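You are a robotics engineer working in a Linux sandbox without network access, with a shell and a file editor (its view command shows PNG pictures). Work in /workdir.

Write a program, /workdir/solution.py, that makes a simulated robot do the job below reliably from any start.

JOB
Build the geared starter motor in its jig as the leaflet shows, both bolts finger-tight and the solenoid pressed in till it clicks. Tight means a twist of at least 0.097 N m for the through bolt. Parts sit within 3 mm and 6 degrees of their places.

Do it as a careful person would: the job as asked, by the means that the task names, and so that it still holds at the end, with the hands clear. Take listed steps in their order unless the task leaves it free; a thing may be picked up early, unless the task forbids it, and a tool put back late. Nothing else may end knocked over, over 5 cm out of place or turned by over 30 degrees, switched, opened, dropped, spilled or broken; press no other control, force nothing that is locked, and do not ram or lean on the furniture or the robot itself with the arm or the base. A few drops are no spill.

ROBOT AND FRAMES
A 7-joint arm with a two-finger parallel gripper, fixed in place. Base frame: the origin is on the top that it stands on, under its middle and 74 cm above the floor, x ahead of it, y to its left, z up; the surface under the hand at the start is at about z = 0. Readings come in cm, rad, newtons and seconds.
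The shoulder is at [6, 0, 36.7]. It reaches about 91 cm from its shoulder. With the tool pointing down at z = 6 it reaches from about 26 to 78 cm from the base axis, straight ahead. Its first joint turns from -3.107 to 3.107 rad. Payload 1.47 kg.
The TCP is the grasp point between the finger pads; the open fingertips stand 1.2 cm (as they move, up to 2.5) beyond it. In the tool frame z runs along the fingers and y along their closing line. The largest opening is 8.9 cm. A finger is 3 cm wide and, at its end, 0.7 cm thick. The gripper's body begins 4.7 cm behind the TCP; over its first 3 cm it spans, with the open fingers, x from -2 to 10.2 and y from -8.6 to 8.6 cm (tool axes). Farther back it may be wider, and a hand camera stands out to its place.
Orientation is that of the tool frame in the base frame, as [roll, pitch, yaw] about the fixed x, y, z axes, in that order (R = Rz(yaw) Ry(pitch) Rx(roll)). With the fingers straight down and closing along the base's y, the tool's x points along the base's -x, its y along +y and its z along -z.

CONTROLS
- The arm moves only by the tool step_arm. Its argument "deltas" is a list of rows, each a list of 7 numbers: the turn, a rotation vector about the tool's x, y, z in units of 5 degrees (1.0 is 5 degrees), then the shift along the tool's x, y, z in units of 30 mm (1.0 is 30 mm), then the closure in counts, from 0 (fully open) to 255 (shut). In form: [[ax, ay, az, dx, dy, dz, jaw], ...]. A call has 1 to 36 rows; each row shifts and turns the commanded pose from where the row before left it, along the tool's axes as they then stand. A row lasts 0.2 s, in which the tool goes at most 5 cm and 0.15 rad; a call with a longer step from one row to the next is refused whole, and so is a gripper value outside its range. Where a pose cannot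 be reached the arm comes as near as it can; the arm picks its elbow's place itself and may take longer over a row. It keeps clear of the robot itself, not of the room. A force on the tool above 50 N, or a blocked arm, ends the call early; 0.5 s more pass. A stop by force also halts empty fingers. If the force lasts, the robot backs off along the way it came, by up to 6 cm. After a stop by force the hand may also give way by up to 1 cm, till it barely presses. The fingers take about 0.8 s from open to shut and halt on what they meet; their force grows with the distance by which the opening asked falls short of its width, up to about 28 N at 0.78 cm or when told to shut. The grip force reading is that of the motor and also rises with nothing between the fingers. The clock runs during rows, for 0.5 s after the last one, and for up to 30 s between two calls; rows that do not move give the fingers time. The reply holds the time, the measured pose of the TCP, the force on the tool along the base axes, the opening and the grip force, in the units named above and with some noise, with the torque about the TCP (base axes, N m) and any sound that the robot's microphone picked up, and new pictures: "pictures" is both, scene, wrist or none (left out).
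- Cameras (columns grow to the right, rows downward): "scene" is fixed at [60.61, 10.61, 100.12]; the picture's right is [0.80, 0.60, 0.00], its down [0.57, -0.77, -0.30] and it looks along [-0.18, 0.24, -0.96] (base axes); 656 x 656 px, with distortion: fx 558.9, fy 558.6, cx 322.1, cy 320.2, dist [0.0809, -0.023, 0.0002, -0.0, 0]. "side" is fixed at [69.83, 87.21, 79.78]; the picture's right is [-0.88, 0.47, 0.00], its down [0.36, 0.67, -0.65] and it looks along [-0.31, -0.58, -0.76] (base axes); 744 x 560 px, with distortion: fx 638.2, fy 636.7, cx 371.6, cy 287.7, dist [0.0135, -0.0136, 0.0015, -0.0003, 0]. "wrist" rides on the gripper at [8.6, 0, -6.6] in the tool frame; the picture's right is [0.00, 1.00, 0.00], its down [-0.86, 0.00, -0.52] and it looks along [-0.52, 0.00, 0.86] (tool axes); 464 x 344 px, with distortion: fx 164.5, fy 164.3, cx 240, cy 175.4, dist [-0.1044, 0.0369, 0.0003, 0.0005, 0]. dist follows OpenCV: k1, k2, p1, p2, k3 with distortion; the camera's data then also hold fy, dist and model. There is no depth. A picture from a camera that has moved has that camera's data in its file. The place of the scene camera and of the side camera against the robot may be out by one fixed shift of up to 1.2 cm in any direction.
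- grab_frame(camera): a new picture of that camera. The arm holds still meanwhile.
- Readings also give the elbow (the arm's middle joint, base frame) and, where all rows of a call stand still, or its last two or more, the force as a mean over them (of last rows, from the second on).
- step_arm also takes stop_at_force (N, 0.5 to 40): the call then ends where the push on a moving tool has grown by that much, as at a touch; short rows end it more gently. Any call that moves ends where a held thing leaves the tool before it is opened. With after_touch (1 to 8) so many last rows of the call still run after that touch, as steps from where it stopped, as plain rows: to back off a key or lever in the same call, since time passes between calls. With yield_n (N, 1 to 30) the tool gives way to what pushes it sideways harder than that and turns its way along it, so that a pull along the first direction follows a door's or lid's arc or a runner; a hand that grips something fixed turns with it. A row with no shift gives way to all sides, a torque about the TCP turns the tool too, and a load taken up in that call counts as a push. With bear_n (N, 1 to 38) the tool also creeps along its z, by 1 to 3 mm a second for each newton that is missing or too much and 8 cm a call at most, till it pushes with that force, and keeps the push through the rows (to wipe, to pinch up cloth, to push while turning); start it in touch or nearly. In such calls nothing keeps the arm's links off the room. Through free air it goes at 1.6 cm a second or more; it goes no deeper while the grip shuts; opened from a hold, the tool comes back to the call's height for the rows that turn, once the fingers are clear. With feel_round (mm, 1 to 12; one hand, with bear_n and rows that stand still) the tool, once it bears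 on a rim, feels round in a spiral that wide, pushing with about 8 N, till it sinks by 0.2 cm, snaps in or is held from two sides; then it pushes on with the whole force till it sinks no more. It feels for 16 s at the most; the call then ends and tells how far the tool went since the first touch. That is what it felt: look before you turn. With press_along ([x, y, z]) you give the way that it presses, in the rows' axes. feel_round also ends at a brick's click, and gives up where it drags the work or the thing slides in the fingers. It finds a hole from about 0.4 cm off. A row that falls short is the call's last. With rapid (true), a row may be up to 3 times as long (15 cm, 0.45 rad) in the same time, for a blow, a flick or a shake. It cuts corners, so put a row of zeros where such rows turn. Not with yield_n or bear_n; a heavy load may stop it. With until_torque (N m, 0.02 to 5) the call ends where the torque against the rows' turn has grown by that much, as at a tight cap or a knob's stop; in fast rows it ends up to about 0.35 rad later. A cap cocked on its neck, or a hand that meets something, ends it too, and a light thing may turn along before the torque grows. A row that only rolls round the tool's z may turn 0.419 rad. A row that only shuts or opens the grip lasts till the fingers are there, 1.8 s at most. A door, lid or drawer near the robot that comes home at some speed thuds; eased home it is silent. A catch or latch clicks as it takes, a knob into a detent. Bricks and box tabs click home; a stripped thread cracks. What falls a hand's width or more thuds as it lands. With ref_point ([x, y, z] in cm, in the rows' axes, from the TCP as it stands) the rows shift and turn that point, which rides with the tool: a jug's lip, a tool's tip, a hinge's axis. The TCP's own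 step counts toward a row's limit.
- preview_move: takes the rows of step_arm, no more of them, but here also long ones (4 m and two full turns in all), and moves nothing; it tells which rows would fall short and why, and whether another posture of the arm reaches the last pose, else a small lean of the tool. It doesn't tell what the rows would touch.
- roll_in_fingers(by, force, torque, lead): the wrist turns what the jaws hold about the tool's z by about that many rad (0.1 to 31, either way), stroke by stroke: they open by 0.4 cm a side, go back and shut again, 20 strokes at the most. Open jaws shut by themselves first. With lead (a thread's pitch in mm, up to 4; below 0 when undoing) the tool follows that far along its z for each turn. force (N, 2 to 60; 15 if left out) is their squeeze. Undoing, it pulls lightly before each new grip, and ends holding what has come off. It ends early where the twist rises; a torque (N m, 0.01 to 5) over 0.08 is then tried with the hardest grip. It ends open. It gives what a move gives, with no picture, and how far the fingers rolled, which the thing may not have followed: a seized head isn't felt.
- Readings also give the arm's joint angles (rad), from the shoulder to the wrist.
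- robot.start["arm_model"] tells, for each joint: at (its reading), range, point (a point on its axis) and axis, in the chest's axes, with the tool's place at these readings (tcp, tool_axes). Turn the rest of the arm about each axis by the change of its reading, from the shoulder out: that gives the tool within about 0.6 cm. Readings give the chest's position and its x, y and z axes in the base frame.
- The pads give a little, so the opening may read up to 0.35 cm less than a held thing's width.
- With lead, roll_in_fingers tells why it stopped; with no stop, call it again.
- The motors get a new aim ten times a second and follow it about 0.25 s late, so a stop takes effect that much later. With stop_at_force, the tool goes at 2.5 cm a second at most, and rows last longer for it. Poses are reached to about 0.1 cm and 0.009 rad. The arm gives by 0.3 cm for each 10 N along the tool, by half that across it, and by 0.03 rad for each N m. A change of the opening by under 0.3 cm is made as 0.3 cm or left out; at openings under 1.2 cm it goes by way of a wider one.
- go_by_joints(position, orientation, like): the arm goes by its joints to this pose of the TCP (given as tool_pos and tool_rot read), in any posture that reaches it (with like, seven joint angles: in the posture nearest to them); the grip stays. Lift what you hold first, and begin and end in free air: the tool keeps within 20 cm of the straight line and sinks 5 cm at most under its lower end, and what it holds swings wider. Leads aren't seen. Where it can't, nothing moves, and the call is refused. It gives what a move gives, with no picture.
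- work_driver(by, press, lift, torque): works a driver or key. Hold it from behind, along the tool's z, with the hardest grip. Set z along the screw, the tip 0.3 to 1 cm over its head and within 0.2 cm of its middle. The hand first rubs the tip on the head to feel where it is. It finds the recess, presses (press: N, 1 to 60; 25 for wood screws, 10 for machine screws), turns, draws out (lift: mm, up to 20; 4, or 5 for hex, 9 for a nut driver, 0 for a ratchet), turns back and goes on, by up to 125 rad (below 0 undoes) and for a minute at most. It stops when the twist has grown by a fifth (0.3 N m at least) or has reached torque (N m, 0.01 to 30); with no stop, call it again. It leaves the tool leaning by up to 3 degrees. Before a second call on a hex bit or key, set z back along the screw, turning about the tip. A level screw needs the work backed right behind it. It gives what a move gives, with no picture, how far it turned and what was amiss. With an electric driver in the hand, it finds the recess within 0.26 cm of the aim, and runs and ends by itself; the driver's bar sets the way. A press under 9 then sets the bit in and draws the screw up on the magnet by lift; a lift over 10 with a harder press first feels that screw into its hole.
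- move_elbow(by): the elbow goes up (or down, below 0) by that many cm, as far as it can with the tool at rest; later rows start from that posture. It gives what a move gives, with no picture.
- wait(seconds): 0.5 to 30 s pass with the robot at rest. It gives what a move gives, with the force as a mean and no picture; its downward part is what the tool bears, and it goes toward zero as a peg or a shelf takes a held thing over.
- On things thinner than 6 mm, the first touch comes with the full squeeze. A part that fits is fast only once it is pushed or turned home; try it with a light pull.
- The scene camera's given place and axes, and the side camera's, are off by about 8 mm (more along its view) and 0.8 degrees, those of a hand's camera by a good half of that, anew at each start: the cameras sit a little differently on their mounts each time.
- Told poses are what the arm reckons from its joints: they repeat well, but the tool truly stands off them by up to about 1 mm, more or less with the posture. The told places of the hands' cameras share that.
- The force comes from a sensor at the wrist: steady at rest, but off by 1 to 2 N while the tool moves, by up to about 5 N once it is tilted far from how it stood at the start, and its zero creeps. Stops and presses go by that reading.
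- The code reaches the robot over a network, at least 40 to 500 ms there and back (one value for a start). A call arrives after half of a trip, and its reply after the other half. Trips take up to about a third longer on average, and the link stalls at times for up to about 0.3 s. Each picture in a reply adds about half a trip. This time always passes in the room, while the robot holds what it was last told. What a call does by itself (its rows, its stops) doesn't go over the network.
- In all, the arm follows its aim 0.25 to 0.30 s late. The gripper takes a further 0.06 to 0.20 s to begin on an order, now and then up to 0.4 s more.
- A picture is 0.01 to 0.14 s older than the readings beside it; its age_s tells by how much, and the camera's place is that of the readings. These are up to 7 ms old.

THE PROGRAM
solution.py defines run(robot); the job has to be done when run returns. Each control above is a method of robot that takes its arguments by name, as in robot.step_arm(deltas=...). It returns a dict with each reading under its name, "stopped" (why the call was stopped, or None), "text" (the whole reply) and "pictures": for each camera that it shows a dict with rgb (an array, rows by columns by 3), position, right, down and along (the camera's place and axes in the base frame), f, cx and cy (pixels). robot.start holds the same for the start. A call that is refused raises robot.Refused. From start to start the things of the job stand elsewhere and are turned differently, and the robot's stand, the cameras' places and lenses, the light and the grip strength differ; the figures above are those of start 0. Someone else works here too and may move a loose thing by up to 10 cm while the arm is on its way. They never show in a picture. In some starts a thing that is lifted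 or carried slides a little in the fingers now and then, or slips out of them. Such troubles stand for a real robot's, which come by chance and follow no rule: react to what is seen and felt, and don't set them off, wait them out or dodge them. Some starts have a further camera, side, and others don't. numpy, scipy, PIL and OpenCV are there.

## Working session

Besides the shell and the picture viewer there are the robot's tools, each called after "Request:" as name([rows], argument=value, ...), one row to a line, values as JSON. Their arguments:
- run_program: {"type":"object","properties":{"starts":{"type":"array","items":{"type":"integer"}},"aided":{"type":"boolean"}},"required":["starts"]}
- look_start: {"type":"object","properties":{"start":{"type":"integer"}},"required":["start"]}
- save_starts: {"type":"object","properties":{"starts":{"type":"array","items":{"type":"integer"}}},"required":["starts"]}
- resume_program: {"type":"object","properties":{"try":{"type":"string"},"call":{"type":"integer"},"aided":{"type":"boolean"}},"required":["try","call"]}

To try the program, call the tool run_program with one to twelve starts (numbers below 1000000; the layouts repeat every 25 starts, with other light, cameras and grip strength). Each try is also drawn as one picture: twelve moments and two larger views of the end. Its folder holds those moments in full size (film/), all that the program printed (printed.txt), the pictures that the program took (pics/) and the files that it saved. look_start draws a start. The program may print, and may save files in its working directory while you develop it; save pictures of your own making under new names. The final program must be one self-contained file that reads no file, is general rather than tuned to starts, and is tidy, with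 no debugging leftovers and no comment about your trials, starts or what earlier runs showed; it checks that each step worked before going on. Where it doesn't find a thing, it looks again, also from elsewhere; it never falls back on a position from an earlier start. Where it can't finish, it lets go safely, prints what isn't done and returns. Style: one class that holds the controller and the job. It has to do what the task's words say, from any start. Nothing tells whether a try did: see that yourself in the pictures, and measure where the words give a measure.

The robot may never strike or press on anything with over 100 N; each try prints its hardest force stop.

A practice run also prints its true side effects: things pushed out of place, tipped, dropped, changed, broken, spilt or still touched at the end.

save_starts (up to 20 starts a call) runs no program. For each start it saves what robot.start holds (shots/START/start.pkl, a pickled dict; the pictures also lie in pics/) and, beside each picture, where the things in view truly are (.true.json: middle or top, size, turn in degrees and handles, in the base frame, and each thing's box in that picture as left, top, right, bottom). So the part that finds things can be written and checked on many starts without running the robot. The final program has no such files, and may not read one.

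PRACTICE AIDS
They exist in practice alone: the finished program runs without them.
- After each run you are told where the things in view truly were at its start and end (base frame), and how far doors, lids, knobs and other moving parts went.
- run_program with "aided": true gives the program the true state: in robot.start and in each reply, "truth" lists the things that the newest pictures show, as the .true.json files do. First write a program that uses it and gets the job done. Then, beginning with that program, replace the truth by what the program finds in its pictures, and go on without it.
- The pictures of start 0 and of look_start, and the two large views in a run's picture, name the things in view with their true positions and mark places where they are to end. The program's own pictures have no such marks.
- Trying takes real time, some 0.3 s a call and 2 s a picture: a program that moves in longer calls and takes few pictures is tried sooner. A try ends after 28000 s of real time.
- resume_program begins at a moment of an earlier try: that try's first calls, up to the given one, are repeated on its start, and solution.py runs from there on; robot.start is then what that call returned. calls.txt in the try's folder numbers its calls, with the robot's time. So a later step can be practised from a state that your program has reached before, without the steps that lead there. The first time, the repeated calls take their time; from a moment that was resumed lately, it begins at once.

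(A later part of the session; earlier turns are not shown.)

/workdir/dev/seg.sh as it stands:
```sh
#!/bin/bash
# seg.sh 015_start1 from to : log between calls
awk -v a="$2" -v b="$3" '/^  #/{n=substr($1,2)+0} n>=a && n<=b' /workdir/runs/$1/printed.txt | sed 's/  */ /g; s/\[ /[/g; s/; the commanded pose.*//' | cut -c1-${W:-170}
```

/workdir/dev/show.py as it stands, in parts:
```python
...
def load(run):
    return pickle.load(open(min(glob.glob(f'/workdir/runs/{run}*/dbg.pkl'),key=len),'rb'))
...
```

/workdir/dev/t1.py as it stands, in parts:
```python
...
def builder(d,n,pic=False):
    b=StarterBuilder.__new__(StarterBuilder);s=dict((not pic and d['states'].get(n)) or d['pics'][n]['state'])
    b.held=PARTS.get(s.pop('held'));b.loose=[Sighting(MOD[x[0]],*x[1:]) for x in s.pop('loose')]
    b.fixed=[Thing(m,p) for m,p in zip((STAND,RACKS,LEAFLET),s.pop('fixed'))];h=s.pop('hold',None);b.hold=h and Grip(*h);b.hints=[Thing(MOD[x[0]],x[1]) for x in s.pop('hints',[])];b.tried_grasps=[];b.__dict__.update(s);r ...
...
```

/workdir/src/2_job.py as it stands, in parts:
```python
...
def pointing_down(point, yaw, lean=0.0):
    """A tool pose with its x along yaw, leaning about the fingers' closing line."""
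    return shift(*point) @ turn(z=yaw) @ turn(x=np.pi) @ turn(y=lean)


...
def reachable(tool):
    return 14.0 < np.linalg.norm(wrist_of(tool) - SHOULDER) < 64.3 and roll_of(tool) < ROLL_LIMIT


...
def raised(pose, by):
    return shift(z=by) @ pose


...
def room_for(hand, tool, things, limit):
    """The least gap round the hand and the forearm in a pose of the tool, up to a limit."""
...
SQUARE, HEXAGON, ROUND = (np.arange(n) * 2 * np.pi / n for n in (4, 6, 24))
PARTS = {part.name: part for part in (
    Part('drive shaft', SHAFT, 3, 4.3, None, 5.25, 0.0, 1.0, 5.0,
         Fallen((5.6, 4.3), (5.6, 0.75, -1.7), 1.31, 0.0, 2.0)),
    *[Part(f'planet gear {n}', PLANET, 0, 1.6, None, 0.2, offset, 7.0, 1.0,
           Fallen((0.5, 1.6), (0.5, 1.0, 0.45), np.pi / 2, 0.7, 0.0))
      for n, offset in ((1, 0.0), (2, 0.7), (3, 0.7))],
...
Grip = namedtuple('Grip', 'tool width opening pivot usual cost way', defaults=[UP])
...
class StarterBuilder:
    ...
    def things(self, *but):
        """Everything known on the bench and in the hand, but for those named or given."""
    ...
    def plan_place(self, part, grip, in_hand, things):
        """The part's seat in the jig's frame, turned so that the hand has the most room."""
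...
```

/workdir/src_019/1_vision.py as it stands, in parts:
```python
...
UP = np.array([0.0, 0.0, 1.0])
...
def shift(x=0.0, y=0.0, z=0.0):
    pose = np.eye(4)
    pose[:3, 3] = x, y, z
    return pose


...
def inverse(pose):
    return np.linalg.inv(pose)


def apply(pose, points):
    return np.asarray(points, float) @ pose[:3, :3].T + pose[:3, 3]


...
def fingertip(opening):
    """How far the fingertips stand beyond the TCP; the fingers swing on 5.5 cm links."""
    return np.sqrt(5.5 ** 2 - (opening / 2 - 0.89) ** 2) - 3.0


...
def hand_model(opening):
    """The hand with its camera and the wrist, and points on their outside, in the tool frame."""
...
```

```bash
cd /workdir/dev && export OMP_NUM_THREADS=1 OPENBLAS_NUM_THREADS=1 && W=150 ./seg.sh 023_start37 39 70 | grep -v "^ #\|fit jig\|SEEN\|in hand" | head -30; cat > x.py <<'E'
from t1 import *
np.set_printoptions(precision=2,suppress=True)
d=load('023_start37');b=builder(d,90);P=PARTS['planet gear 3'];seen=b.loose[-1];T=b.things(seen);print(seen.pose[:3,3],apply(inverse(b.jig),seen.pose[:3,3]))
for lean in np.radians([0,6,-6,9,-9,12,-12,15,-15]):
  for along in (.7,-.7,1.0,-1.0,1.25,-1.25):
    o=[]
    for yaw in ROUND:
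        h=.15+abs(np.sin(lean))*(1.5+np.sign(lean)*along);g=pointing_down(h*UP,yaw,lean)@shift(-along,0,-fingertip(1.6));tool=seen.pose@g
        r=min(room_for(hand_model(w),raised(tool,u),T,1.5) for w,u in ((1.9,0),(3.2,0),(3.2,1.5),(3.2,3),(3.2,6)))
        if r>0: o.append((round(np.degrees(yaw)),round(float(r),2),'R'*bool(reachable(tool)),'P'*bool(b.plan_place(P,Grip(g,1.6,3.2,.6,True,0),inverse(g),T))))
    if o: print(round(np.degrees(lean)),along,round(h,2),o)
E
python3 x.py
```

```text
 fit drive shaft 0.75 [25.07 -31.05 0.91 0.22 -0.26 -150.31] d [0.03 -0.03 -0.09] truth [25.0, -31.0, 4.5] foot 1.0 yaw -150.0 tilt 0
== pick planet gear 1 after call 40
 grasp 40 u lean 6 w 1.6 in True 6
 fit planet gear 1.00 [19.24 -42.05 0. 0. 0. -0.11] d [-0.02 -0.03 0. ] truth [19.2, -42.0, 0.5] foot 0.0 yaw 176.0 tilt 0
 grasp 42 u lean 6 w 1.6 in True 6
 fit planet gear 0.81 [19.22 -42.06 -0. 0. 0. -0.11] d [-0.02 -0.01 -0. ] truth [19.2, -42.0, 0.5] foot 0.0 yaw 176.0 tilt 0
 fit planet gear 0.91 [19.23 -42.05 -0.01 0. 0. -0.11] d [-0.02 -0. -0.01] truth [19.2, -42.0, 0.5] foot 0.0 yaw 176.0 tilt 0
 fit planet gear 0.96 [19.22 -42.06 -0.01 -0.04 0.07 -0.11] d [0. -0.01 -0. ] truth [19.2, -42.0, 0.5] foot 0.0 yaw 176.0 tilt 0
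== place planet gear 1 after call 48
 fit planet gear 0.83 [25.72 -32.22 9.95 -0.17 -0.05 29.69] d [0.05 0.02 0. ] truth [25.7, -32.2, 10.5] foot 10.0 yaw -154.0 tilt 0
 fit planet gear 0.83 [25.68 -32.16 9.88 0.3 0.21 29.69] d [0.06 0. 0.02] truth [25.7, -32.2, 10.5] foot 10.0 yaw -154.0 tilt 0
 fit ? 0.79 [25.05 -31.03 1.01 0. 0. -149.82] d [0.01 -0.02 -0. ] 
 fit ? 0.79 [25.05 -31.03 1.01 0. 0. -149.82] d [0.01 -0.02 -0. ] 
 carrier 0.3 [-150.0]
 GAP -0.0 off [0.03 -0.05]
 fit planet gear 0.81 [25.72 -32.24 6.95 0.05 0.06 29.86] d [0.02 -0.04 -0.05] truth [25.7, -32.2, 7.5] foot 7.0 yaw -154.0 tilt 0
== pick planet gear 2 after call 55
 grasp 55 u lean 0 w 1.6 in True 0
 fit planet gear 1.00 [38.65 -44.48 0. 0. 0. -0.11] d [-0. -0.03 0. ] truth [38.6, -44.5, 0.5] foot 0.0 yaw 138.0 tilt 0
 grasp 57 u lean 0 w 1.6 in True 0
 fit planet gear 0.97 [38.64 -44.5 -0. 0. 0. -0.11] d [-0.01 -0.02 -0. ] truth [38.6, -44.5, 0.5] foot 0.0 yaw 138.0 tilt 0
 fit planet gear 0.95 [38.64 -44.49 -0.01 0. 0. -0.11] d [-0.01 -0.01 -0.01] truth [38.6, -44.5, 0.5] foot 0.0 yaw 138.0 tilt 0
 fit planet gear 0.86 [38.66 -44.48 -0. 0.09 -0.04 -0.11] d [0.03 0.01 0. ] truth [38.6, -44.5, 0.5] foot 0.0 yaw 138.0 tilt 0
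== place planet gear 2 after call 63
 fit planet gear 0.93 [25.65 -29.86 10.04 -0.06 0.21 -44.57] d [-0.02 0.03 0. ] truth [25.6, -29.9, 10.6] foot 10.1 yaw 105.0 tilt 1
 fit planet gear 0.93 [25.63 -29.95 10.08 -2.29 0.79 -44.57] d [-0.01 0.06 -0.04] truth [25.6, -29.9, 10.6] foot 10.1 yaw 105.0 tilt 1
 fit ? 0.75 [25. -31.06 1. 0. 0. -149.85] d [-0. -0.05 -0.01] 
 fit ? 0.78 [25. -31.07 1. 0. 0. -147.49] d [-0. -0.05 -0.01] 
 carrier 0.3 [-150.0]
 GAP -0.02 off [-0.05 -0.1 ]
[ 45.83 -46.31   0.  ] [-15.22 -20.88   0.03]
0 0.7 0.15 [(0, 1.0, 'R', 'P'), (15, 1.0, 'R', 'P'), (30, 1.0, 'R', 'P'), (45, 1.0, 'R', 'P'), (60, 1.0, 'R', 'P'), (75, 1.0, 'R', 'P'), (90, 1.0, 'R', 'P'), (105, 1.0, '', 'P'), (120, 1.0, '', 'P'), (135, 1.0, '', 'P'), (150, 1.0, '', 'P'), (165, 1.0, 'R', 'P'), (180, 1.0, 'R', 'P'), (195, 1.0, 'R', 'P'), (210, 1.0, 'R', 'P'), (225, 1.0, 'R', 'P'), (240, 1.0, 'R', 'P'), (255, 1.0, 'R', 'P'), (270, 1.0, 'R', 'P'), (285, 1.0, 'R', 'P'), (300, 1.0, 'R', 'P'), (315, 1.0, 'R', 'P'), (330, 1.0, 'R', 'P'), (345, 1.0, 'R', 'P')]
0 -0.7 0.15 [(0, 1.0, 'R', 'P'), (15, 1.0, 'R', 'P'), (30, 1.0, 'R', 'P'), (45, 1.0, 'R', 'P'), (60, 1.0, 'R', 'P'), (75, 1.0, 'R', 'P'), (90, 1.0, 'R', 'P'), (105, 1.0, '', 'P'), (120, 1.0, '', 'P'), (135, 1.0, '', 'P'), (150, 1.0, '', 'P'), (165, 1.0, 'R', 'P'), (180, 1.0, 'R', 'P'), (195, 1.0, 'R', 'P'), (210, 1.0, 'R', 'P'), (225, 1.0, 'R', 'P'), (240, 1.0, 'R', 'P'), (255, 1.0, 'R', 'P'), (270, 1.0, 'R', 'P'), (285, 1.0, 'R', 'P'), (300, 1.0, 'R', 'P'), (315, 1.0, 'R', 'P'), (330, 1.0, 'R', 'P'), (345, 1.0, 'R', 'P')]
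0 1.0 0.15 [(0, 1.0, 'R', 'P'), (15, 1.0, 'R', 'P'), (30, 1.0, 'R', 'P'), (45, 1.0, 'R', 'P'), (60, 1.0, 'R', 'P'), (75, 1.0, 'R', 'P'), (90, 1.0, 'R', 'P'), (105, 1.0, '', 'P'), (120, 1.0, '', 'P'), (135, 1.0, '', 'P'), (150, 1.0, '', 'P'), (165, 1.0, 'R', 'P'), (180, 1.0, 'R', 'P'), (195, 1.0, 'R', 'P'), (210, 1.0, 'R', 'P'), (225, 1.0, 'R', 'P'), (240, 1.0, 'R', 'P'), (255, 1.0, 'R', 'P'), (270, 1.0, 'R', 'P'), (285, 1.0, 'R', 'P'), (300, 1.0, 'R', 'P'), (315, 1.0, 'R', 'P'), (330, 1.0, 'R', 'P'), (345, 1.0, 'R', 'P')]
0 -1.0 0.15 [(0, 1.0, 'R', 'P'), (15, 1.0, 'R', 'P'), (30, 1.0, 'R', 'P'), (45, 1.0, 'R', 'P'), (60, 1.0, 'R', 'P'), (75, 1.0, 'R', 'P'), (90, 1.0, 'R', 'P'), (105, 1.0, '', 'P'), (120, 1.0, '', 'P'), (135, 1.0, '', 'P'), (150, 1.0, 'R', 'P'), (165, 1.0, 'R', 'P'), (180, 1.0, 'R', 'P'), (195, 1.0, 'R', 'P'), (210, 1.0, 'R', 'P'), (225, 1.0, 'R', 'P'), (240, 1.0, 'R', 'P'), (255, 1.0, 'R', 'P'), (270, 1.0, 'R', 'P'), (285, 1.0, 'R', 'P'), (300, 1.0, 'R', 'P'), (315, 1.0, 'R', 'P'), (330, 1.0, 'R', 'P'), (345, 1.0, 'R', 'P')]
0 1.25 0.15 [(0, 1.0, 'R', 'P'), (15, 1.0, 'R', 'P'), (30, 1.0, 'R', 'P'), (45, 1.0, 'R', 'P'), (60, 1.0, 'R', 'P'), (75, 1.0, 'R', 'P'), (90, 1.0, 'R', 'P'), (105, 1.0, '', 'P'), (120, 1.0, '', 'P'), (135, 1.0, '', 'P'), (150, 1.0, '', 'P'), (165, 1.0, 'R', 'P'), (180, 1.0, 'R', 'P'), (195, 1.0, 'R', 'P'), (210, 1.0, 'R', 'P'), (225, 1.0, 'R', 'P'), (240, 1.0, 'R', 'P'), (255, 1.0, 'R', 'P'), (270, 1.0, 'R', 'P'), (285, 1.0, 'R', 'P'), (300, 1.0, 'R', 'P'), (315, 1.0, 'R', 'P'), (330, 1.0, 'R', 'P'), (345, 1.0, 'R', 'P')]
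0 -1.25 0.15 [(0, 1.0, 'R', 'P'), (15, 1.0, 'R', 'P'), (30, 1.0, 'R', 'P'), (45, 1.0, 'R', 'P'), (60, 1.0, 'R', 'P'), (75, 1.0, 'R', 'P'), (90, 1.0, 'R', 'P'), (105, 1.0, '', 'P'), (120, 1.0, '', 'P'), (135, 1.0, '', 'P'), (150, 1.0, 'R', 'P'), (165, 1.0, 'R', 'P'), (180, 1.0, 'R', 'P'), (195, 1.0, 'R', 'P'), (210, 1.0, 'R', 'P'), (225, 1.0, 'R', 'P'), (240, 1.0, 'R', 'P'), (255, 1.0, 'R', 'P'), (270, 1.0, 'R', 'P'), (285, 1.0, 'R', 'P'), (300, 1.0, 'R', 'P'), (315, 1.0, 'R', 'P'), (330, 1.0, 'R', 'P'), (345, 1.0, 'R', 'P')]
6 0.7 0.38 [(0, 0.94, 'R', 'P'), (15, 0.94, 'R', 'P'), (30, 0.94, 'R', 'P'), (45, 0.94, 'R', 'P'), (60, 0.94, 'R', 'P'), (75, 0.94, 'R', 'P'), (90, 0.94, 'R', 'P'), (105, 0.94, '', 'P'), (120, 0.94, '', 'P'), (135, 0.94, '', 'P'), (150, 0.94, '', 'P'), (165, 0.94, 'R', 'P'), (180, 0.94, 'R', 'P'), (195, 0.94, 'R', 'P'), (210, 0.94, 'R', 'P'), (225, 0.94, 'R', 'P'), (240, 0.94, 'R', 'P'), (255, 0.94, 'R', 'P'), (270, 0.94, 'R', 'P'), (285, 0.94, 'R', 'P'), (300, 0.94, 'R', 'P'), (315, 0.94, 'R', 'P'), (330, 0.94, 'R', 'P'), (345, 0.94, 'R', 'P')]
6 -0.7 0.23 [(0, 0.94, 'R', 'P'), (15, 0.94, 'R', 'P'), (30, 0.94, 'R', 'P'), (45, 0.94, 'R', 'P'), (60, 0.94, 'R', 'P'), (75, 0.94, 'R', 'P'), (90, 0.94, 'R', 'P'), (105, 0.94, '', 'P'), (120, 0.94, '', 'P'), (135, 0.94, '', 'P'), (150, 0.94, '', 'P'), (165, 0.94, 'R', 'P'), (180, 0.94, 'R', 'P'), (195, 0.94, 'R', 'P'), (210, 0.94, 'R', 'P'), (225, 0.94, 'R', 'P'), (240, 0.94, 'R', 'P'), (255, 0.94, 'R', 'P'), (270, 0.94, 'R', 'P'), (285, 0.94, 'R', 'P'), (300, 0.94, 'R', 'P'), (315, 0.94, 'R', 'P'), (330, 0.94, 'R', 'P'), (345, 0.94, 'R', 'P')]
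6 1.0 0.41 [(0, 0.94, 'R', 'P'), (15, 0.94, 'R', 'P'), (30, 0.94, 'R', 'P'), (45, 0.94, 'R', 'P'), (60, 0.94, 'R', 'P'), (75, 0.94, 'R', 'P'), (90, 0.94, 'R', 'P'), (105, 0.94, '', 'P'), (120, 0.94, '', 'P'), (135, 0.94, '', 'P'), (150, 0.94, '', 'P'), (165, 0.94, 'R', 'P'), (180, 0.94, 'R', 'P'), (195, 0.94, 'R', 'P'), (210, 0.94, 'R', 'P'), (225, 0.94, 'R', 'P'), (240, 0.94, 'R', 'P'), (255, 0.94, 'R', 'P'), (270, 0.94, 'R', 'P'), (285, 0.94, 'R', 'P'), (300, 0.94, 'R', 'P'), (315, 0.94, 'R', 'P'), (330, 0.94, 'R', 'P'), (345, 0.94, 'R', 'P')]
6 -1.0 0.2 [(0, 0.94, 'R', 'P'), (15, 0.94, 'R', 'P'), (30, 0.94, 'R', 'P'), (45, 0.94, 'R', 'P'), (60, 0.94, 'R', 'P'), (75, 0.94, 'R', 'P'), (90, 0.94, 'R', 'P'), (105, 0.94, '', 'P'), (120, 0.94, '', 'P'), (135, 0.94, '', 'P'), (150, 0.94, '', 'P'), (165, 0.94, 'R', 'P'), (180, 0.94, 'R', 'P'), (195, 0.94, 'R', 'P'), (210, 0.94, 'R', 'P'), (225, 0.94, 'R', 'P'), (240, 0.94, 'R', 'P'), (255, 0.94, 'R', 'P'), (270, 0.94, 'R', 'P'), (285, 0.94, 'R', 'P'), (300, 0.94, 'R', 'P'), (315, 0.94, 'R', 'P'), (330, 0.94, 'R', 'P'), (345, 0.94, 'R', 'P')]
6 1.25 0.44 [(0, 0.94, 'R', 'P'), (15, 0.94, 'R', 'P'), (30, 0.94, 'R', 'P'), (45, 0.94, 'R', 'P'), (60, 0.94, 'R', 'P'), (75, 0.94, 'R', 'P'), (90, 0.94, 'R', 'P'), (105, 0.94, '', 'P'), (120, 0.94, '', 'P'), (135, 0.94, '', 'P'), (150, 0.94, '', 'P'), (165, 0.94, 'R', 'P'), (180, 0.94, 'R', 'P'), (195, 0.94, 'R', 'P'), (210, 0.94, 'R', 'P'), (225, 0.94, 'R', 'P'), (240, 0.94, 'R', 'P'), (255, 0.94, 'R', 'P'), (270, 0.94, 'R', 'P'), (285, 0.94, 'R', 'P'), (300, 0.94, 'R', 'P'), (315, 0.94, 'R', 'P'), (330, 0.94, 'R', 'P'), (345, 0.94, 'R', 'P')]
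6 -1.25 0.18 [(0, 0.94, 'R', 'P'), (15, 0.94, 'R', 'P'), (30, 0.94, 'R', 'P'), (45, 0.94, 'R', 'P'), (60, 0.94, 'R', 'P'), (75, 0.94, 'R', 'P'), (90, 0.94, 'R', 'P'), (105, 0.94, '', 'P'), (120, 0.94, '', 'P'), (135, 0.94, '', 'P'), (150, 0.94, '', 'P'), (165, 0.94, 'R', 'P'), (180, 0.94, 'R', 'P'), (195, 0.94, 'R', 'P'), (210, 0.94, 'R', 'P'), (225, 0.94, 'R', 'P'), (240, 0.94, 'R', 'P'), (255, 0.94, 'R', 'P'), (270, 0.94, 'R', 'P'), (285, 0.94, 'R', 'P'), (300, 0.94, 'R', 'P'), (315, 0.94, 'R', 'P'), (330, 0.94, 'R', 'P'), (345, 0.94, 'R', 'P')]
-6 0.7 0.23 [(0, 0.94, 'R', 'P'), (15, 0.94, 'R', 'P'), (30, 0.94, 'R', 'P'), (45, 0.94, 'R', 'P'), (60, 0.94, 'R', 'P'), (75, 0.94, 'R', 'P'), (90, 0.94, 'R', 'P'), (105, 0.94, '', 'P'), (120, 0.94, '', 'P'), (135, 0.94, '', 'P'), (150, 0.94, '', 'P'), (165, 0.94, 'R', 'P'), (180, 0.94, 'R', 'P'), (195, 0.94, 'R', 'P'), (210, 0.94, 'R', 'P'), (225, 0.94, 'R', 'P'), (240, 0.94, 'R', 'P'), (255, 0.94, 'R', 'P'), (270, 0.94, 'R', 'P'), (285, 0.94, 'R', 'P'), (300, 0.94, 'R', 'P'), (315, 0.94, 'R', 'P'), (330, 0.94, 'R', 'P'), (345, 0.94, 'R', 'P')]
-6 -0.7 0.38 [(0, 0.94, 'R', 'P'), (15, 0.94, 'R', 'P'), (30, 0.94, 'R', 'P'), (45, 0.94, 'R', 'P'), (60, 0.94, 'R', 'P'), (75, 0.94, 'R', 'P'), (90, 0.94, 'R', 'P'), (105, 0.94, '', 'P'), (120, 0.94, '', 'P'), (135, 0.94, '', 'P'), (150, 0.94, 'R', 'P'), (165, 0.94, 'R', 'P'), (180, 0.94, 'R', 'P'), (195, 0.94, 'R', 'P'), (210, 0.94, 'R', 'P'), (225, 0.94, 'R', 'P'), (240, 0.94, 'R', 'P'), (255, 0.94, 'R', 'P'), (270, 0.94, 'R', 'P'), (285, 0.94, 'R', 'P'), (300, 0.94, 'R', 'P'), (315, 0.94, 'R', 'P'), (330, 0.94, 'R', 'P'), (345, 0.94, 'R', 'P')]
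-6 1.0 0.2 [(0, 0.94, 'R', 'P'), (15, 0.94, 'R', 'P'), (30, 0.94, 'R', 'P'), (45, 0.94, 'R', 'P'), (60, 0.94, 'R', 'P'), (75, 0.94, 'R', 'P'), (90, 0.94, 'R', 'P'), (105, 0.94, '', 'P'), (120, 0.94, '', 'P'), (135, 0.94, '', 'P'), (150, 0.94, '', 'P'), (165, 0.94, 'R', 'P'), (180, 0.94, 'R', 'P'), (195, 0.94, 'R', 'P'), (210, 0.94, 'R', 'P'), (225, 0.94, 'R', 'P'), (240, 0.94, 'R', 'P'), (255, 0.94, 'R', 'P'), (270, 0.94, 'R', 'P'), (285, 0.94, 'R', 'P'), (300, 0.94, 'R', 'P'), (315, 0.94, 'R', 'P'), (330, 0.94, 'R', 'P'), (345, 0.94, 'R', 'P')]
-6 -1.0 0.41 [(0, 0.94, 'R', 'P'), (15, 0.94, 'R', 'P'), (30, 0.94, 'R', 'P'), (45, 0.94, 'R', 'P'), (60, 0.94, 'R', 'P'), (75, 0.94, 'R', 'P'), (90, 0.94, 'R', 'P'), (105, 0.94, '', 'P'), (120, 0.94, '', 'P'), (135, 0.94, '', 'P'), (150, 0.94, 'R', 'P'), (165, 0.94, 'R', 'P'), (180, 0.94, 'R', 'P'), (195, 0.94, 'R', 'P'), (210, 0.94, 'R', 'P'), (225, 0.94, 'R', 'P'), (240, 0.94, 'R', 'P'), (255, 0.94, 'R', 'P'), (270, 0.94, 'R', 'P'), (285, 0.94, 'R', 'P'), (300, 0.94, 'R', 'P'), (315, 0.94, 'R', 'P'), (330, 0.94, 'R', 'P'), (345, 0.94, 'R', 'P')]
-6 1.25 0.18 [(0, 0.94, 'R', 'P'), (15, 0.94, 'R', 'P'), (30, 0.94, 'R', 'P'), (45, 0.94, 'R', 'P'), (60, 0.94, 'R', 'P'), (75, 0.94, 'R', 'P'), (90, 0.94, 'R', 'P'), (105, 0.94, '', 'P'), (120, 0.94, '', 'P'), (135, 0.94, '', 'P'), (150, 0.94, '', 'P'), (165, 0.94, 'R', 'P'), (180, 0.94, 'R', 'P'), (195, 0.94, 'R', 'P'), (210, 0.94, 'R', 'P'), (225, 0.94, 'R', 'P'), (240, 0.94, 'R', 'P'), (255, 0.94, 'R', 'P'), (270, 0.94, 'R', 'P'), (285, 0.94, 'R', 'P'), (300, 0.94, 'R', 'P'), (315, 0.94, 'R', 'P'), (330, 0.94, 'R', 'P'), (345, 0.94, 'R', 'P')]
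-6 -1.25 0.44 [(0, 0.94, 'R', 'P'), (15, 0.94, 'R', 'P'), (30, 0.94, 'R', 'P'), (45, 0.94, 'R', 'P'), (60, 0.94, 'R', 'P'), (75, 0.94, 'R', 'P'), (90, 0.94, 'R', 'P'), (105, 0.94, '', 'P'), (120, 0.94, '', 'P'), (135, 0.94, '', 'P'), (150, 0.94, 'R', 'P'), (165, 0.94, 'R', 'P'), (180, 0.94, 'R', 'P'), (195, 0.94, 'R', 'P'), (210, 0.94, 'R', 'P'), (225, 0.94, 'R', 'P'), (240, 0.94, 'R', 'P'), (255, 0.94, 'R', 'P'), (270, 0.94, 'R', 'P'), (285, 0.94, 'R', 'P'), (300, 0.94, 'R', 'P'), (315, 0.94, 'R', 'P'), (330, 0.94, 'R', 'P'), (345, 0.94, 'R', 'P')]
9 0.7 0.49 [(0, 0.92, 'R', 'P'), (15, 0.92, 'R', 'P'), (30, 0.92, 'R', 'P'), (45, 0.92, 'R', 'P'), (60, 0.92, 'R', 'P'), (75, 0.92, 'R', 'P'), (90, 0.92, 'R', 'P'), (105, 0.92, '', 'P'), (120, 0.92, '', 'P'), (135, 0.92, '', 'P'), (150, 0.92, '', 'P'), (165, 0.92, 'R', 'P'), (180, 0.92, 'R', 'P'), (195, 0.92, 'R', 'P'), (210, 0.92, 'R', 'P'), (225, 0.92, 'R', 'P'), (240, 0.92, 'R', 'P'), (255, 0.92, 'R', 'P'), (270, 0.92, 'R', 'P'), (285, 0.92, 'R', 'P'), (300, 0.92, 'R', 'P'), (315, 0.92, 'R', 'P'), (330, 0.92, 'R', 'P'), (345, 0.92, 'R', 'P')]
9 -0.7 0.28 [(0, 0.92, 'R', 'P'), (15, 0.92, 'R', 'P'), (30, 0.92, 'R', 'P'), (45, 0.92, 'R', 'P'), (60, 0.92, 'R', 'P'), (75, 0.92, 'R', 'P'), (90, 0.92, 'R', 'P'), (105, 0.92, '', 'P'), (120, 0.92, '', 'P'), (135, 0.92, '', 'P'), (150, 0.92, '', 'P'), (165, 0.92, 'R', 'P'), (180, 0.92, 'R', 'P'), (195, 0.92, 'R', 'P'), (210, 0.92, 'R', 'P'), (225, 0.92, 'R', 'P'), (240, 0.92, 'R', 'P'), (255, 0.92, 'R', 'P'), (270, 0.92, 'R', 'P'), (285, 0.92, 'R', 'P'), (300, 0.92, 'R', 'P'), (315, 0.92, 'R', 'P'), (330, 0.92, 'R', 'P'), (345, 0.92, 'R', 'P')]
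9 1.0 0.54 [(0, 0.92, 'R', 'P'), (15, 0.92, 'R', 'P'), (30, 0.92, 'R', 'P'), (45, 0.92, 'R', 'P'), (60, 0.92, 'R', 'P'), (75, 0.92, 'R', 'P'), (90, 0.92, 'R', 'P'), (105, 0.92, '', 'P'), (120, 0.92, '', 'P'), (135, 0.92, '', 'P'), (150, 0.92, '', 'P'), (165, 0.92, 'R', 'P'), (180, 0.92, 'R', 'P'), (195, 0.92, 'R', 'P'), (210, 0.92, 'R', 'P'), (225, 0.92, 'R', 'P'), (240, 0.92, 'R', 'P'), (255, 0.92, 'R', 'P'), (270, 0.92, 'R', 'P'), (285, 0.92, 'R', 'P'), (300, 0.92, 'R', 'P'), (315, 0.92, 'R', 'P'), (330, 0.92, 'R', 'P'), (345, 0.92, 'R', 'P')]
9 -1.0 0.23 [(0, 0.92, 'R', 'P'), (15, 0.92, 'R', 'P'), (30, 0.92, 'R', 'P'), (45, 0.92, 'R', 'P'), (60, 0.92, 'R', 'P'), (75, 0.92, 'R', 'P'), (90, 0.92, 'R', 'P'), (105, 0.92, '', 'P'), (120, 0.92, '', 'P'), (135, 0.92, '', 'P'), (150, 0.92, '', 'P'), (165, 0.92, 'R', 'P'), (180, 0.92, 'R', 'P'), (195, 0.92, 'R', 'P'), (210, 0.92, 'R', 'P'), (225, 0.92, 'R', 'P'), (240, 0.92, 'R', 'P'), (255, 0.92, 'R', 'P'), (270, 0.92, 'R', 'P'), (285, 0.92, 'R', 'P'), (300, 0.92, 'R', 'P'), (315, 0.92, 'R', 'P'), (330, 0.92, 'R', 'P'), (345, 0.92, 'R', 'P')]
9 1.25 0.58 [(0, 0.92, 'R', 'P'), (15, 0.92, 'R', 'P'), (30, 0.92, 'R', 'P'), (45, 0.92, 'R', 'P'), (60, 0.92, 'R', 'P'), (75, 0.92, 'R', 'P'), (90, 0.92, 'R', 'P'), (105, 0.92, '', 'P'), (120, 0.92, '', 'P'), (135, 0.92, '', 'P'), (150, 0.92, '', 'P'), (165, 0.92, 'R', 'P'), (180, 0.92, 'R', 'P'), (195, 0.92, 'R', 'P'), (210, 0.92, 'R', 'P'), (225, 0.92, 'R', 'P'), (240, 0.92, 'R', 'P'), (255, 0.92, 'R', 'P'), (270, 0.92, 'R', 'P'), (285, 0.92, 'R', 'P'), (300, 0.92, 'R', 'P'), (315, 0.92, 'R', 'P'), (330, 0.92, 'R', 'P'), (345, 0.92, 'R', 'P')]
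< truncated lines 55-59 >
..., 0.92, 'R', 'P'), (30, 0.92, 'R', 'P'), (45, 0.92, 'R', 'P'), (60, 0.92, 'R', 'P'), (75, 0.92, 'R', 'P'), (90, 0.92, 'R', 'P'), (105, 0.92, '', 'P'), (120, 0.92, '', 'P'), (135, 0.92, '', 'P'), (150, 0.92, 'R', 'P'), (165, 0.92, 'R', 'P'), (180, 0.92, 'R', 'P'), (195, 0.92, 'R', 'P'), (210, 0.92, 'R', 'P'), (225, 0.92, 'R', 'P'), (240, 0.92, 'R', 'P'), (255, 0.92, 'R', 'P'), (270, 0.92, 'R', 'P'), (285, 0.92, 'R', 'P'), (300, 0.92, 'R', 'P'), (315, 0.92, 'R', 'P'), (330, 0.92, 'R', 'P'), (345, 0.92, 'R', 'P')]
-9 1.25 0.19 [(0, 0.92, 'R', 'P'), (15, 0.92, 'R', 'P'), (30, 0.92, 'R', 'P'), (45, 0.92, 'R', 'P'), (60, 0.92, 'R', 'P'), (75, 0.92, 'R', 'P'), (90, 0.92, 'R', 'P'), (105, 0.92, '', 'P'), (120, 0.92, '', 'P'), (135, 0.92, '', 'P'), (150, 0.92, '', 'P'), (165, 0.92, 'R', 'P'), (180, 0.92, 'R', 'P'), (195, 0.92, 'R', 'P'), (210, 0.92, 'R', 'P'), (225, 0.92, 'R', 'P'), (240, 0.92, 'R', 'P'), (255, 0.92, 'R', 'P'), (270, 0.92, 'R', 'P'), (285, 0.92, 'R', 'P'), (300, 0.92, 'R', 'P'), (315, 0.92, 'R', 'P'), (330, 0.92, 'R', 'P'), (345, 0.92, 'R', 'P')]
-9 -1.25 0.58 [(0, 0.92, 'R', 'P'), (15, 0.92, 'R', 'P'), (30, 0.92, 'R', 'P'), (45, 0.92, 'R', 'P'), (60, 0.92, 'R', 'P'), (75, 0.92, 'R', 'P'), (90, 0.92, 'R', 'P'), (105, 0.92, '', 'P'), (120, 0.92, '', 'P'), (135, 0.92, '', 'P'), (150, 0.92, 'R', 'P'), (165, 0.92, 'R', 'P'), (180, 0.92, 'R', 'P'), (195, 0.92, 'R', 'P'), (210, 0.92, 'R', 'P'), (225, 0.92, 'R', 'P'), (240, 0.92, 'R', 'P'), (255, 0.92, 'R', 'P'), (270, 0.92, 'R', 'P'), (285, 0.92, 'R', 'P'), (300, 0.92, 'R', 'P'), (315, 0.92, 'R', 'P'), (330, 0.92, 'R', 'P'), (345, 0.92, 'R', 'P')]
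12 0.7 0.61 [(0, 0.89, 'R', 'P'), (15, 0.89, 'R', 'P'), (30, 0.89, 'R', 'P'), (45, 0.89, 'R', 'P'), (60, 0.89, 'R', 'P'), (75, 0.89, 'R', 'P'), (90, 0.89, 'R', 'P'), (105, 0.89, '', 'P'), (120, 0.89, '', 'P'), (135, 0.89, '', 'P'), (150, 0.89, '', 'P'), (165, 0.89, 'R', 'P'), (180, 0.89, 'R', 'P'), (195, 0.89, 'R', 'P'), (210, 0.89, 'R', 'P'), (225, 0.89, 'R', 'P'), (240, 0.89, 'R', 'P'), (255, 0.89, 'R', 'P'), (270, 0.89, 'R', 'P'), (285, 0.89, 'R', 'P'), (300, 0.89, 'R', 'P'), (315, 0.89, 'R', 'P'), (330, 0.89, 'R', 'P'), (345, 0.89, 'R', 'P')]
12 -0.7 0.32 [(0, 0.89, 'R', 'P'), (15, 0.89, 'R', 'P'), (30, 0.89, 'R', 'P'), (45, 0.89, 'R', 'P'), (60, 0.89, 'R', 'P'), (75, 0.89, 'R', 'P'), (90, 0.89, 'R', 'P'), (105, 0.89, '', 'P'), (120, 0.89, '', 'P'), (135, 0.89, '', 'P'), (150, 0.89, '', 'P'), (165, 0.89, 'R', 'P'), (180, 0.89, 'R', 'P'), (195, 0.89, 'R', 'P'), (210, 0.89, 'R', 'P'), (225, 0.89, 'R', 'P'), (240, 0.89, 'R', 'P'), (255, 0.89, 'R', 'P'), (270, 0.89, 'R', 'P'), (285, 0.89, 'R', 'P'), (300, 0.89, 'R', 'P'), (315, 0.89, 'R', 'P'), (330, 0.89, 'R', 'P'), (345, 0.89, 'R', 'P')]
12 1.0 0.67 [(0, 0.89, 'R', 'P'), (15, 0.89, 'R', 'P'), (30, 0.89, 'R', 'P'), (45, 0.89, 'R', 'P'), (60, 0.89, 'R', 'P'), (75, 0.89, 'R', 'P'), (90, 0.89, 'R', 'P'), (105, 0.89, '', 'P'), (120, 0.89, '', 'P'), (135, 0.89, '', 'P'), (150, 0.89, '', 'P'), (165, 0.89, 'R', 'P'), (180, 0.89, 'R', 'P'), (195, 0.89, 'R', 'P'), (210, 0.89, 'R', 'P'), (225, 0.89, 'R', 'P'), (240, 0.89, 'R', 'P'), (255, 0.89, 'R', 'P'), (270, 0.89, 'R', 'P'), (285, 0.89, 'R', 'P'), (300, 0.89, 'R', 'P'), (315, 0.89, 'R', 'P'), (330, 0.89, 'R', 'P'), (345, 0.89, 'R', 'P')]
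12 -1.0 0.25 [(0, 0.89, 'R', 'P'), (15, 0.89, 'R', 'P'), (30, 0.89, 'R', 'P'), (45, 0.89, 'R', 'P'), (60, 0.89, 'R', 'P'), (75, 0.89, 'R', 'P'), (90, 0.89, 'R', 'P'), (105, 0.89, '', 'P'), (120, 0.89, '', 'P'), (135, 0.89, '', 'P'), (150, 0.89, '', 'P'), (165, 0.89, 'R', 'P'), (180, 0.89, 'R', 'P'), (195, 0.89, 'R', 'P'), (210, 0.89, 'R', 'P'), (225, 0.89, 'R', 'P'), (240, 0.89, 'R', 'P'), (255, 0.89, 'R', 'P'), (270, 0.89, 'R', 'P'), (285, 0.89, 'R', 'P'), (300, 0.89, 'R', 'P'), (315, 0.89, 'R', 'P'), (330, 0.89, 'R', 'P'), (345, 0.89, 'R', 'P')]
12 1.25 0.72 [(0, 0.89, 'R', 'P'), (15, 0.89, 'R', 'P'), (30, 0.89, 'R', 'P'), (45, 0.89, 'R', 'P'), (60, 0.89, 'R', 'P'), (75, 0.89, 'R', 'P'), (90, 0.89, 'R', 'P'), (105, 0.89, '', 'P'), (120, 0.89, '', 'P'), (135, 0.89, '', 'P'), (150, 0.89, '', 'P'), (165, 0.89, 'R', 'P'), (180, 0.89, 'R', 'P'), (195, 0.89, 'R', 'P'), (210, 0.89, 'R', 'P'), (225, 0.89, 'R', 'P'), (240, 0.89, 'R', 'P'), (255, 0.89, 'R', 'P'), (270, 0.89, 'R', 'P'), (285, 0.89, 'R', 'P'), (300, 0.89, 'R', 'P'), (315, 0.89, 'R', 'P'), (330, 0.89, 'R', 'P'), (345, 0.89, 'R', 'P')]
12 -1.25 0.2 [(0, 0.89, 'R', 'P'), (15, 0.89, 'R', 'P'), (30, 0.89, 'R', 'P'), (45, 0.89, 'R', 'P'), (60, 0.89, 'R', 'P'), (75, 0.89, 'R', 'P'), (90, 0.89, 'R', 'P'), (105, 0.89, '', 'P'), (120, 0.89, '', 'P'), (135, 0.89, '', 'P'), (150, 0.89, '', 'P'), (165, 0.89, 'R', 'P'), (180, 0.89, 'R', 'P'), (195, 0.89, 'R', 'P'), (210, 0.89, 'R', 'P'), (225, 0.89, 'R', 'P'), (240, 0.89, 'R', 'P'), (255, 0.89, 'R', 'P'), (270, 0.89, 'R', 'P'), (285, 0.89, 'R', 'P'), (300, 0.89, 'R', 'P'), (315, 0.89, 'R', 'P'), (330, 0.89, 'R', 'P'), (345, 0.89, 'R', 'P')]
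-12 0.7 0.32 [(0, 0.89, 'R', 'P'), (15, 0.89, 'R', 'P'), (30, 0.89, 'R', 'P'), (45, 0.89, 'R', 'P'), (60, 0.89, 'R', 'P'), (75, 0.89, 'R', 'P'), (90, 0.89, 'R', 'P'), (105, 0.89, '', 'P'), (120, 0.89, '', 'P'), (135, 0.89, '', 'P'), (150, 0.89, '', 'P'), (165, 0.89, 'R', 'P'), (180, 0.89, 'R', 'P'), (195, 0.89, 'R', 'P'), (210, 0.89, 'R', 'P'), (225, 0.89, 'R', 'P'), (240, 0.89, 'R', 'P'), (255, 0.89, 'R', 'P'), (270, 0.89, 'R', 'P'), (285, 0.89, 'R', 'P'), (300, 0.89, 'R', 'P'), (315, 0.89, 'R', 'P'), (330, 0.89, 'R', 'P'), (345, 0.89, 'R', 'P')]
-12 -0.7 0.61 [(0, 0.89, 'R', 'P'), (15, 0.89, 'R', 'P'), (30, 0.89, 'R', 'P'), (45, 0.89, 'R', 'P'), (60, 0.89, 'R', 'P'), (75, 0.89, 'R', 'P'), (90, 0.89, 'R', 'P'), (105, 0.89, '', 'P'), (120, 0.89, '', 'P'), (135, 0.89, '', 'P'), (150, 0.89, 'R', 'P'), (165, 0.89, 'R', 'P'), (180, 0.89, 'R', 'P'), (195, 0.89, 'R', 'P'), (210, 0.89, 'R', 'P'), (225, 0.89, 'R', 'P'), (240, 0.89, 'R', 'P'), (255, 0.89, 'R', 'P'), (270, 0.89, 'R', 'P'), (285, 0.89, 'R', 'P'), (300, 0.89, 'R', 'P'), (315, 0.89, 'R', 'P'), (330, 0.89, 'R', 'P'), (345, 0.89, 'R', 'P')]
-12 1.0 0.25 [(0, 0.89, 'R', 'P'), (15, 0.89, 'R', 'P'), (30, 0.89, 'R', 'P'), (45, 0.89, 'R', 'P'), (60, 0.89, 'R', 'P'), (75, 0.89, 'R', 'P'), (90, 0.89, 'R', 'P'), (105, 0.89, '', 'P'), (120, 0.89, '', 'P'), (135, 0.89, '', 'P'), (150, 0.89, '', 'P'), (165, 0.89, 'R', 'P'), (180, 0.89, 'R', 'P'), (195, 0.89, 'R', 'P'), (210, 0.89, 'R', 'P'), (225, 0.89, 'R', 'P'), (240, 0.89, 'R', 'P'), (255, 0.89, 'R', 'P'), (270, 0.89, 'R', 'P'), (285, 0.89, 'R', 'P'), (300, 0.89, 'R', 'P'), (315, 0.89, 'R', 'P'), (330, 0.89, 'R', 'P'), (345, 0.89, 'R', 'P')]
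-12 -1.0 0.67 [(0, 0.89, 'R', 'P'), (15, 0.89, 'R', 'P'), (30, 0.89, 'R', 'P'), (45, 0.89, 'R', 'P'), (60, 0.89, 'R', 'P'), (75, 0.89, 'R', 'P'), (90, 0.89, 'R', 'P'), (105, 0.89, '', 'P'), (120, 0.89, '', 'P'), (135, 0.89, '', 'P'), (150, 0.89, 'R', 'P'), (165, 0.89, 'R', 'P'), (180, 0.89, 'R', 'P'), (195, 0.89, 'R', 'P'), (210, 0.89, 'R', 'P'), (225, 0.89, 'R', 'P'), (240, 0.89, 'R', 'P'), (255, 0.89, 'R', 'P'), (270, 0.89, 'R', 'P'), (285, 0.89, 'R', 'P'), (300, 0.89, 'R', 'P'), (315, 0.89, 'R', 'P'), (330, 0.89, 'R', 'P'), (345, 0.89, 'R', 'P')]
-12 1.25 0.2 [(0, 0.89, 'R', 'P'), (15, 0.89, 'R', 'P'), (30, 0.89, 'R', 'P'), (45, 0.89, 'R', 'P'), (60, 0.89, 'R', 'P'), (75, 0.89, 'R', 'P'), (90, 0.89, 'R', 'P'), (105, 0.89, '', 'P'), (120, 0.89, '', 'P'), (135, 0.89, '', 'P'), (150, 0.89, '', 'P'), (165, 0.89, 'R', 'P'), (180, 0.89, 'R', 'P'), (195, 0.89, 'R', 'P'), (210, 0.89, 'R', 'P'), (225, 0.89, 'R', 'P'), (240, 0.89, 'R', 'P'), (255, 0.89, 'R', 'P'), (270, 0.89, 'R', 'P'), (285, 0.89, 'R', 'P'), (300, 0.89, 'R', 'P'), (315, 0.89, 'R', 'P'), (330, 0.89, 'R', 'P'), (345, 0.89, 'R', 'P')]
-12 -1.25 0.72 [(0, 0.89, 'R', 'P'), (15, 0.89, 'R', 'P'), (30, 0.89, 'R', 'P'), (45, 0.89, 'R', 'P'), (60, 0.89, 'R', 'P'), (75, 0.89, 'R', 'P'), (90, 0.89, 'R', 'P'), (105, 0.89, '', 'P'), (120, 0.89, '', 'P'), (135, 0.89, '', 'P'), (150, 0.89, 'R', 'P'), (165, 0.89, 'R', 'P'), (180, 0.89, 'R', 'P'), (195, 0.89, 'R', 'P'), (210, 0.89, 'R', 'P'), (225, 0.89, 'R', 'P'), (240, 0.89, 'R', 'P'), (255, 0.89, 'R', 'P'), (270, 0.89, 'R', 'P'), (285, 0.89, 'R', 'P'), (300, 0.89, 'R', 'P'), (315, 0.89, 'R', 'P'), (330, 0.89, 'R', 'P'), (345, 0.89, 'R', 'P')]
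15 0.7 0.72 [(0, 0.87, 'R', 'P'), (15, 0.87, 'R', 'P'), (30, 0.87, 'R', 'P'), (45, 0.87, 'R', 'P'), (60, 0.87, 'R', 'P'), (75, 0.87, 'R', 'P'), (90, 0.87, 'R', 'P'), (105, 0.87, '', 'P'), (120, 0.87, '', 'P'), (135, 0.87, '', 'P'), (150, 0.87, '', 'P'), (165, 0.87, 'R', 'P'), (180, 0.87, 'R', 'P'), (195, 0.87, 'R', 'P'), (210, 0.87, 'R', 'P'), (225, 0.87, 'R', 'P'), (240, 0.87, 'R', 'P'), (255, 0.87, 'R', 'P'), (270, 0.87, 'R', 'P'), (285, 0.87, 'R', 'P'), (300, 0.87, 'R', 'P'), (315, 0.87, 'R', 'P'), (330, 0.87, 'R', 'P'), (345, 0.87, 'R', 'P')]
15 -0.7 0.36 [(0, 0.87, 'R', 'P'), (15, 0.87, 'R', 'P'), (30, 0.87, 'R', 'P'), (45, 0.87, 'R', 'P'), (60, 0.87, 'R', 'P'), (75, 0.87, 'R', 'P'), (90, 0.87, 'R', 'P'), (105, 0.87, '', 'P'), (120, 0.87, '', 'P'), (135, 0.87, '', 'P'), (150, 0.87, '', 'P'), (165, 0.87, 'R', 'P'), (180, 0.87, 'R', 'P'), (195, 0.87, 'R', 'P'), (210, 0.87, 'R', 'P'), (225, 0.87, 'R', 'P'), (240, 0.87, 'R', 'P'), (255, 0.87, 'R', 'P'), (270, 0.87, 'R', 'P'), (285, 0.87, 'R', 'P'), (300, 0.87, 'R', 'P'), (315, 0.87, 'R', 'P'), (330, 0.87, 'R', 'P'), (345, 0.87, 'R', 'P')]
15 1.0 0.8 [(0, 0.87, 'R', 'P'), (15, 0.87, 'R', 'P'), (30, 0.87, 'R', 'P'), (45, 0.87, 'R', 'P'), (60, 0.87, 'R', 'P'), (75, 0.87, 'R', 'P'), (90, 0.87, 'R', 'P'), (105, 0.87, '', 'P'), (120, 0.87, '', 'P'), (135, 0.87, '', 'P'), (150, 0.87, '', 'P'), (165, 0.87, 'R', 'P'), (180, 0.87, 'R', 'P'), (195, 0.87, 'R', 'P'), (210, 0.87, 'R', 'P'), (225, 0.87, 'R', 'P'), (240, 0.87, 'R', 'P'), (255, 0.87, 'R', 'P'), (270, 0.87, 'R', 'P'), (285, 0.87, 'R', 'P'), (300, 0.87, 'R', 'P'), (315, 0.87, 'R', 'P'), (330, 0.87, 'R', 'P'), (345, 0.87, 'R', 'P')]
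15 -1.0 0.28 [(0, 0.87, 'R', 'P'), (15, 0.87, 'R', 'P'), (30, 0.87, 'R', 'P'), (45, 0.87, 'R', 'P'), (60, 0.87, 'R', 'P'), (75, 0.87, 'R', 'P'), (90, 0.87, 'R', 'P'), (105, 0.87, '', 'P'), (120, 0.87, '', 'P'), (135, 0.87, '', 'P'), (150, 0.87, '', 'P'), (165, 0.87, 'R', 'P'), (180, 0.87, 'R', 'P'), (195, 0.87, 'R', 'P'), (210, 0.87, 'R', 'P'), (225, 0.87, 'R', 'P'), (240, 0.87, 'R', 'P'), (255, 0.87, 'R', 'P'), (270, 0.87, 'R', 'P'), (285, 0.87, 'R', 'P'), (300, 0.87, 'R', 'P'), (315, 0.87, 'R', 'P'), (330, 0.87, 'R', 'P'), (345, 0.87, 'R', 'P')]
15 1.25 0.86 [(0, 0.87, 'R', 'P'), (15, 0.87, 'R', 'P'), (30, 0.87, 'R', 'P'), (45, 0.87, 'R', 'P'), (60, 0.87, 'R', 'P'), (75, 0.87, 'R', 'P'), (90, 0.87, 'R', 'P'), (105, 0.87, '', 'P'), (120, 0.87, '', 'P'), (135, 0.87, '', 'P'), (150, 0.87, '', 'P'), (165, 0.87, 'R', 'P'), (180, 0.87, 'R', 'P'), (195, 0.87, 'R', 'P'), (210, 0.87, 'R', 'P'), (225, 0.87, 'R', 'P'), (240, 0.87, 'R', 'P'), (255, 0.87, 'R', 'P'), (270, 0.87, 'R', 'P'), (285, 0.87, 'R', 'P'), (300, 0.87, 'R', 'P'), (315, 0.87, 'R', 'P'), (330, 0.87, 'R', 'P'), (345, 0.87, 'R', 'P')]
15 -1.25 0.21 [(0, 0.87, 'R', 'P'), (15, 0.87, 'R', 'P'), (30, 0.87, 'R', 'P'), (45, 0.87, 'R', 'P'), (60, 0.87, 'R', 'P'), (75, 0.87, 'R', 'P'), (90, 0.87, 'R', 'P'), (105, 0.87, '', 'P'), (120, 0.87, '', 'P'), (135, 0.87, '', 'P'), (150, 0.87, '', 'P'), (165, 0.87, 'R', 'P'), (180, 0.87, 'R', 'P'), (195, 0.87, 'R', 'P'), (210, 0.87, 'R', 'P'), (225, 0.87, 'R', 'P'), (240, 0.87, 'R', 'P'), (255, 0.87, 'R', 'P'), (270, 0.87, 'R', 'P'), (285, 0.87, 'R', 'P'), (300, 0.87, 'R', 'P'), (315, 0.87, 'R', 'P'), (330, 0.87, 'R', 'P'), (345, 0.87, 'R', 'P')]
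-15 0.7 0.36 [(0, 0.87, 'R', 'P'), (15, 0.87, 'R', 'P'), (30, 0.87, 'R', 'P'), (45, 0.87, 'R', 'P'), (60, 0.87, 'R', 'P'), (75, 0.87, 'R', 'P'), (90, 0.87, 'R', 'P'), (105, 0.87, '', 'P'), (120, 0.87, '', 'P'), (135, 0.87, '', 'P'), (150, 0.87, '', 'P'), (165, 0.87, 'R', 'P'), (180, 0.87, 'R', 'P'), (195, 0.87, 'R', 'P'), (210, 0.87, 'R', 'P'), (225, 0.87, 'R', 'P'), (240, 0.87, 'R', 'P'), (255, 0.87, 'R', 'P'), (270, 0.87, 'R', 'P'), (285, 0.87, 'R', 'P'), (300, 0.87, 'R', 'P'), (315, 0.87, 'R', 'P'), (330, 0.87, 'R', 'P'), (345, 0.87, 'R', 'P')]
-15 -0.7 0.72 [(0, 0.87, 'R', 'P'), (15, 0.87, 'R', 'P'), (30, 0.87, 'R', 'P'), (45, 0.87, 'R', 'P'), (60, 0.87, 'R', 'P'), (75, 0.87, 'R', 'P'), (90, 0.87, 'R', 'P'), (105, 0.87, '', 'P'), (120, 0.87, '', 'P'), (135, 0.87, '', 'P'), (150, 0.87, 'R', 'P'), (165, 0.87, 'R', 'P'), (180, 0.87, 'R', 'P'), (195, 0.87, 'R', 'P'), (210, 0.87, 'R', 'P'), (225, 0.87, 'R', 'P'), (240, 0.87, 'R', 'P'), (255, 0.87, 'R', 'P'), (270, 0.87, 'R', 'P'), (285, 0.87, 'R', 'P'), (300, 0.87, 'R', 'P'), (315, 0.87, 'R', 'P'), (330, 0.87, 'R', 'P'), (345, 0.87, 'R', 'P')]
-15 1.0 0.28 [(0, 0.87, 'R', 'P'), (15, 0.87, 'R', 'P'), (30, 0.87, 'R', 'P'), (45, 0.87, 'R', 'P'), (60, 0.87, 'R', 'P'), (75, 0.87, 'R', 'P'), (90, 0.87, 'R', 'P'), (105, 0.87, '', 'P'), (120, 0.87, '', 'P'), (135, 0.87, '', 'P'), (150, 0.87, '', 'P'), (165, 0.87, 'R', 'P'), (180, 0.87, 'R', 'P'), (195, 0.87, 'R', 'P'), (210, 0.87, 'R', 'P'), (225, 0.87, 'R', 'P'), (240, 0.87, 'R', 'P'), (255, 0.87, 'R', 'P'), (270, 0.87, 'R', 'P'), (285, 0.87, 'R', 'P'), (300, 0.87, 'R', 'P'), (315, 0.87, 'R', 'P'), (330, 0.87, 'R', 'P'), (345, 0.87, 'R', 'P')]
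-15 -1.0 0.8 [(0, 0.87, 'R', 'P'), (15, 0.87, 'R', 'P'), (30, 0.87, 'R', 'P'), (45, 0.87, 'R', 'P'), (60, 0.87, 'R', 'P'), (75, 0.87, 'R', 'P'), (90, 0.87, 'R', 'P'), (105, 0.87, '', 'P'), (120, 0.87, '', 'P'), (135, 0.87, '', 'P'), (150, 0.87, 'R', 'P'), (165, 0.87, 'R', 'P'), (180, 0.87, 'R', 'P'), (195, 0.87, 'R', 'P'), (210, 0.87, 'R', 'P'), (225, 0.87, 'R', 'P'), (240, 0.87, 'R', 'P'), (255, 0.87, 'R', 'P'), (270, 0.87, 'R', 'P'), (285, 0.87, 'R', 'P'), (300, 0.87, 'R', 'P'), (315, 0.87, 'R', 'P'), (330, 0.87, 'R', 'P'), (345, 0.87, 'R', 'P')]
-15 1.25 0.21 [(0, 0.87, 'R', 'P'), (15, 0.87, 'R', 'P'), (30, 0.87, 'R', 'P'), (45, 0.87, 'R', 'P'), (60, 0.87, 'R', 'P'), (75, 0.87, 'R', 'P'), (90, 0.87, 'R', 'P'), (105, 0.87, '', 'P'), (120, 0.87, '', 'P'), (135, 0.87, '', 'P'), (150, 0.87, '', 'P'), (165, 0.87, 'R', 'P'), (180, 0.87, 'R', 'P'), (195, 0.87, 'R', 'P'), (210, 0.87, 'R', 'P'), (225, 0.87, 'R', 'P'), (240, 0.87, 'R', 'P'), (255, 0.87, 'R', 'P'), (270, 0.87, 'R', 'P'), (285, 0.87, 'R', 'P'), (300, 0.87, 'R', 'P'), (315, 0.87, 'R', 'P'), (330, 0.87, 'R', 'P'), (345, 0.87, 'R', 'P')]
-15 -1.25 0.86 [(0, 0.87, 'R', 'P'), (15, 0.87, 'R', 'P'), (30, 0.87, 'R', 'P'), (45, 0.87, 'R', 'P'), (60, 0.87, 'R', 'P'), (75, 0.87, 'R', 'P'), (90, 0.87, 'R', 'P'), (105, 0.87, '', 'P'), (120, 0.87, '', 'P'), (135, 0.87, '', 'P'), (150, 0.87, 'R', 'P'), (165, 0.87, 'R', 'P'), (180, 0.87, 'R', 'P'), (195, 0.87, 'R', 'P'), (210, 0.87, 'R', 'P'), (225, 0.87, 'R', 'P'), (240, 0.87, 'R', 'P'), (255, 0.87, 'R', 'P'), (270, 0.87, 'R', 'P'), (285, 0.87, 'R', 'P'), (300, 0.87, 'R', 'P'), (315, 0.87, 'R', 'P'), (330, 0.87, 'R', 'P'), (345, 0.87, 'R', 'P')]
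```

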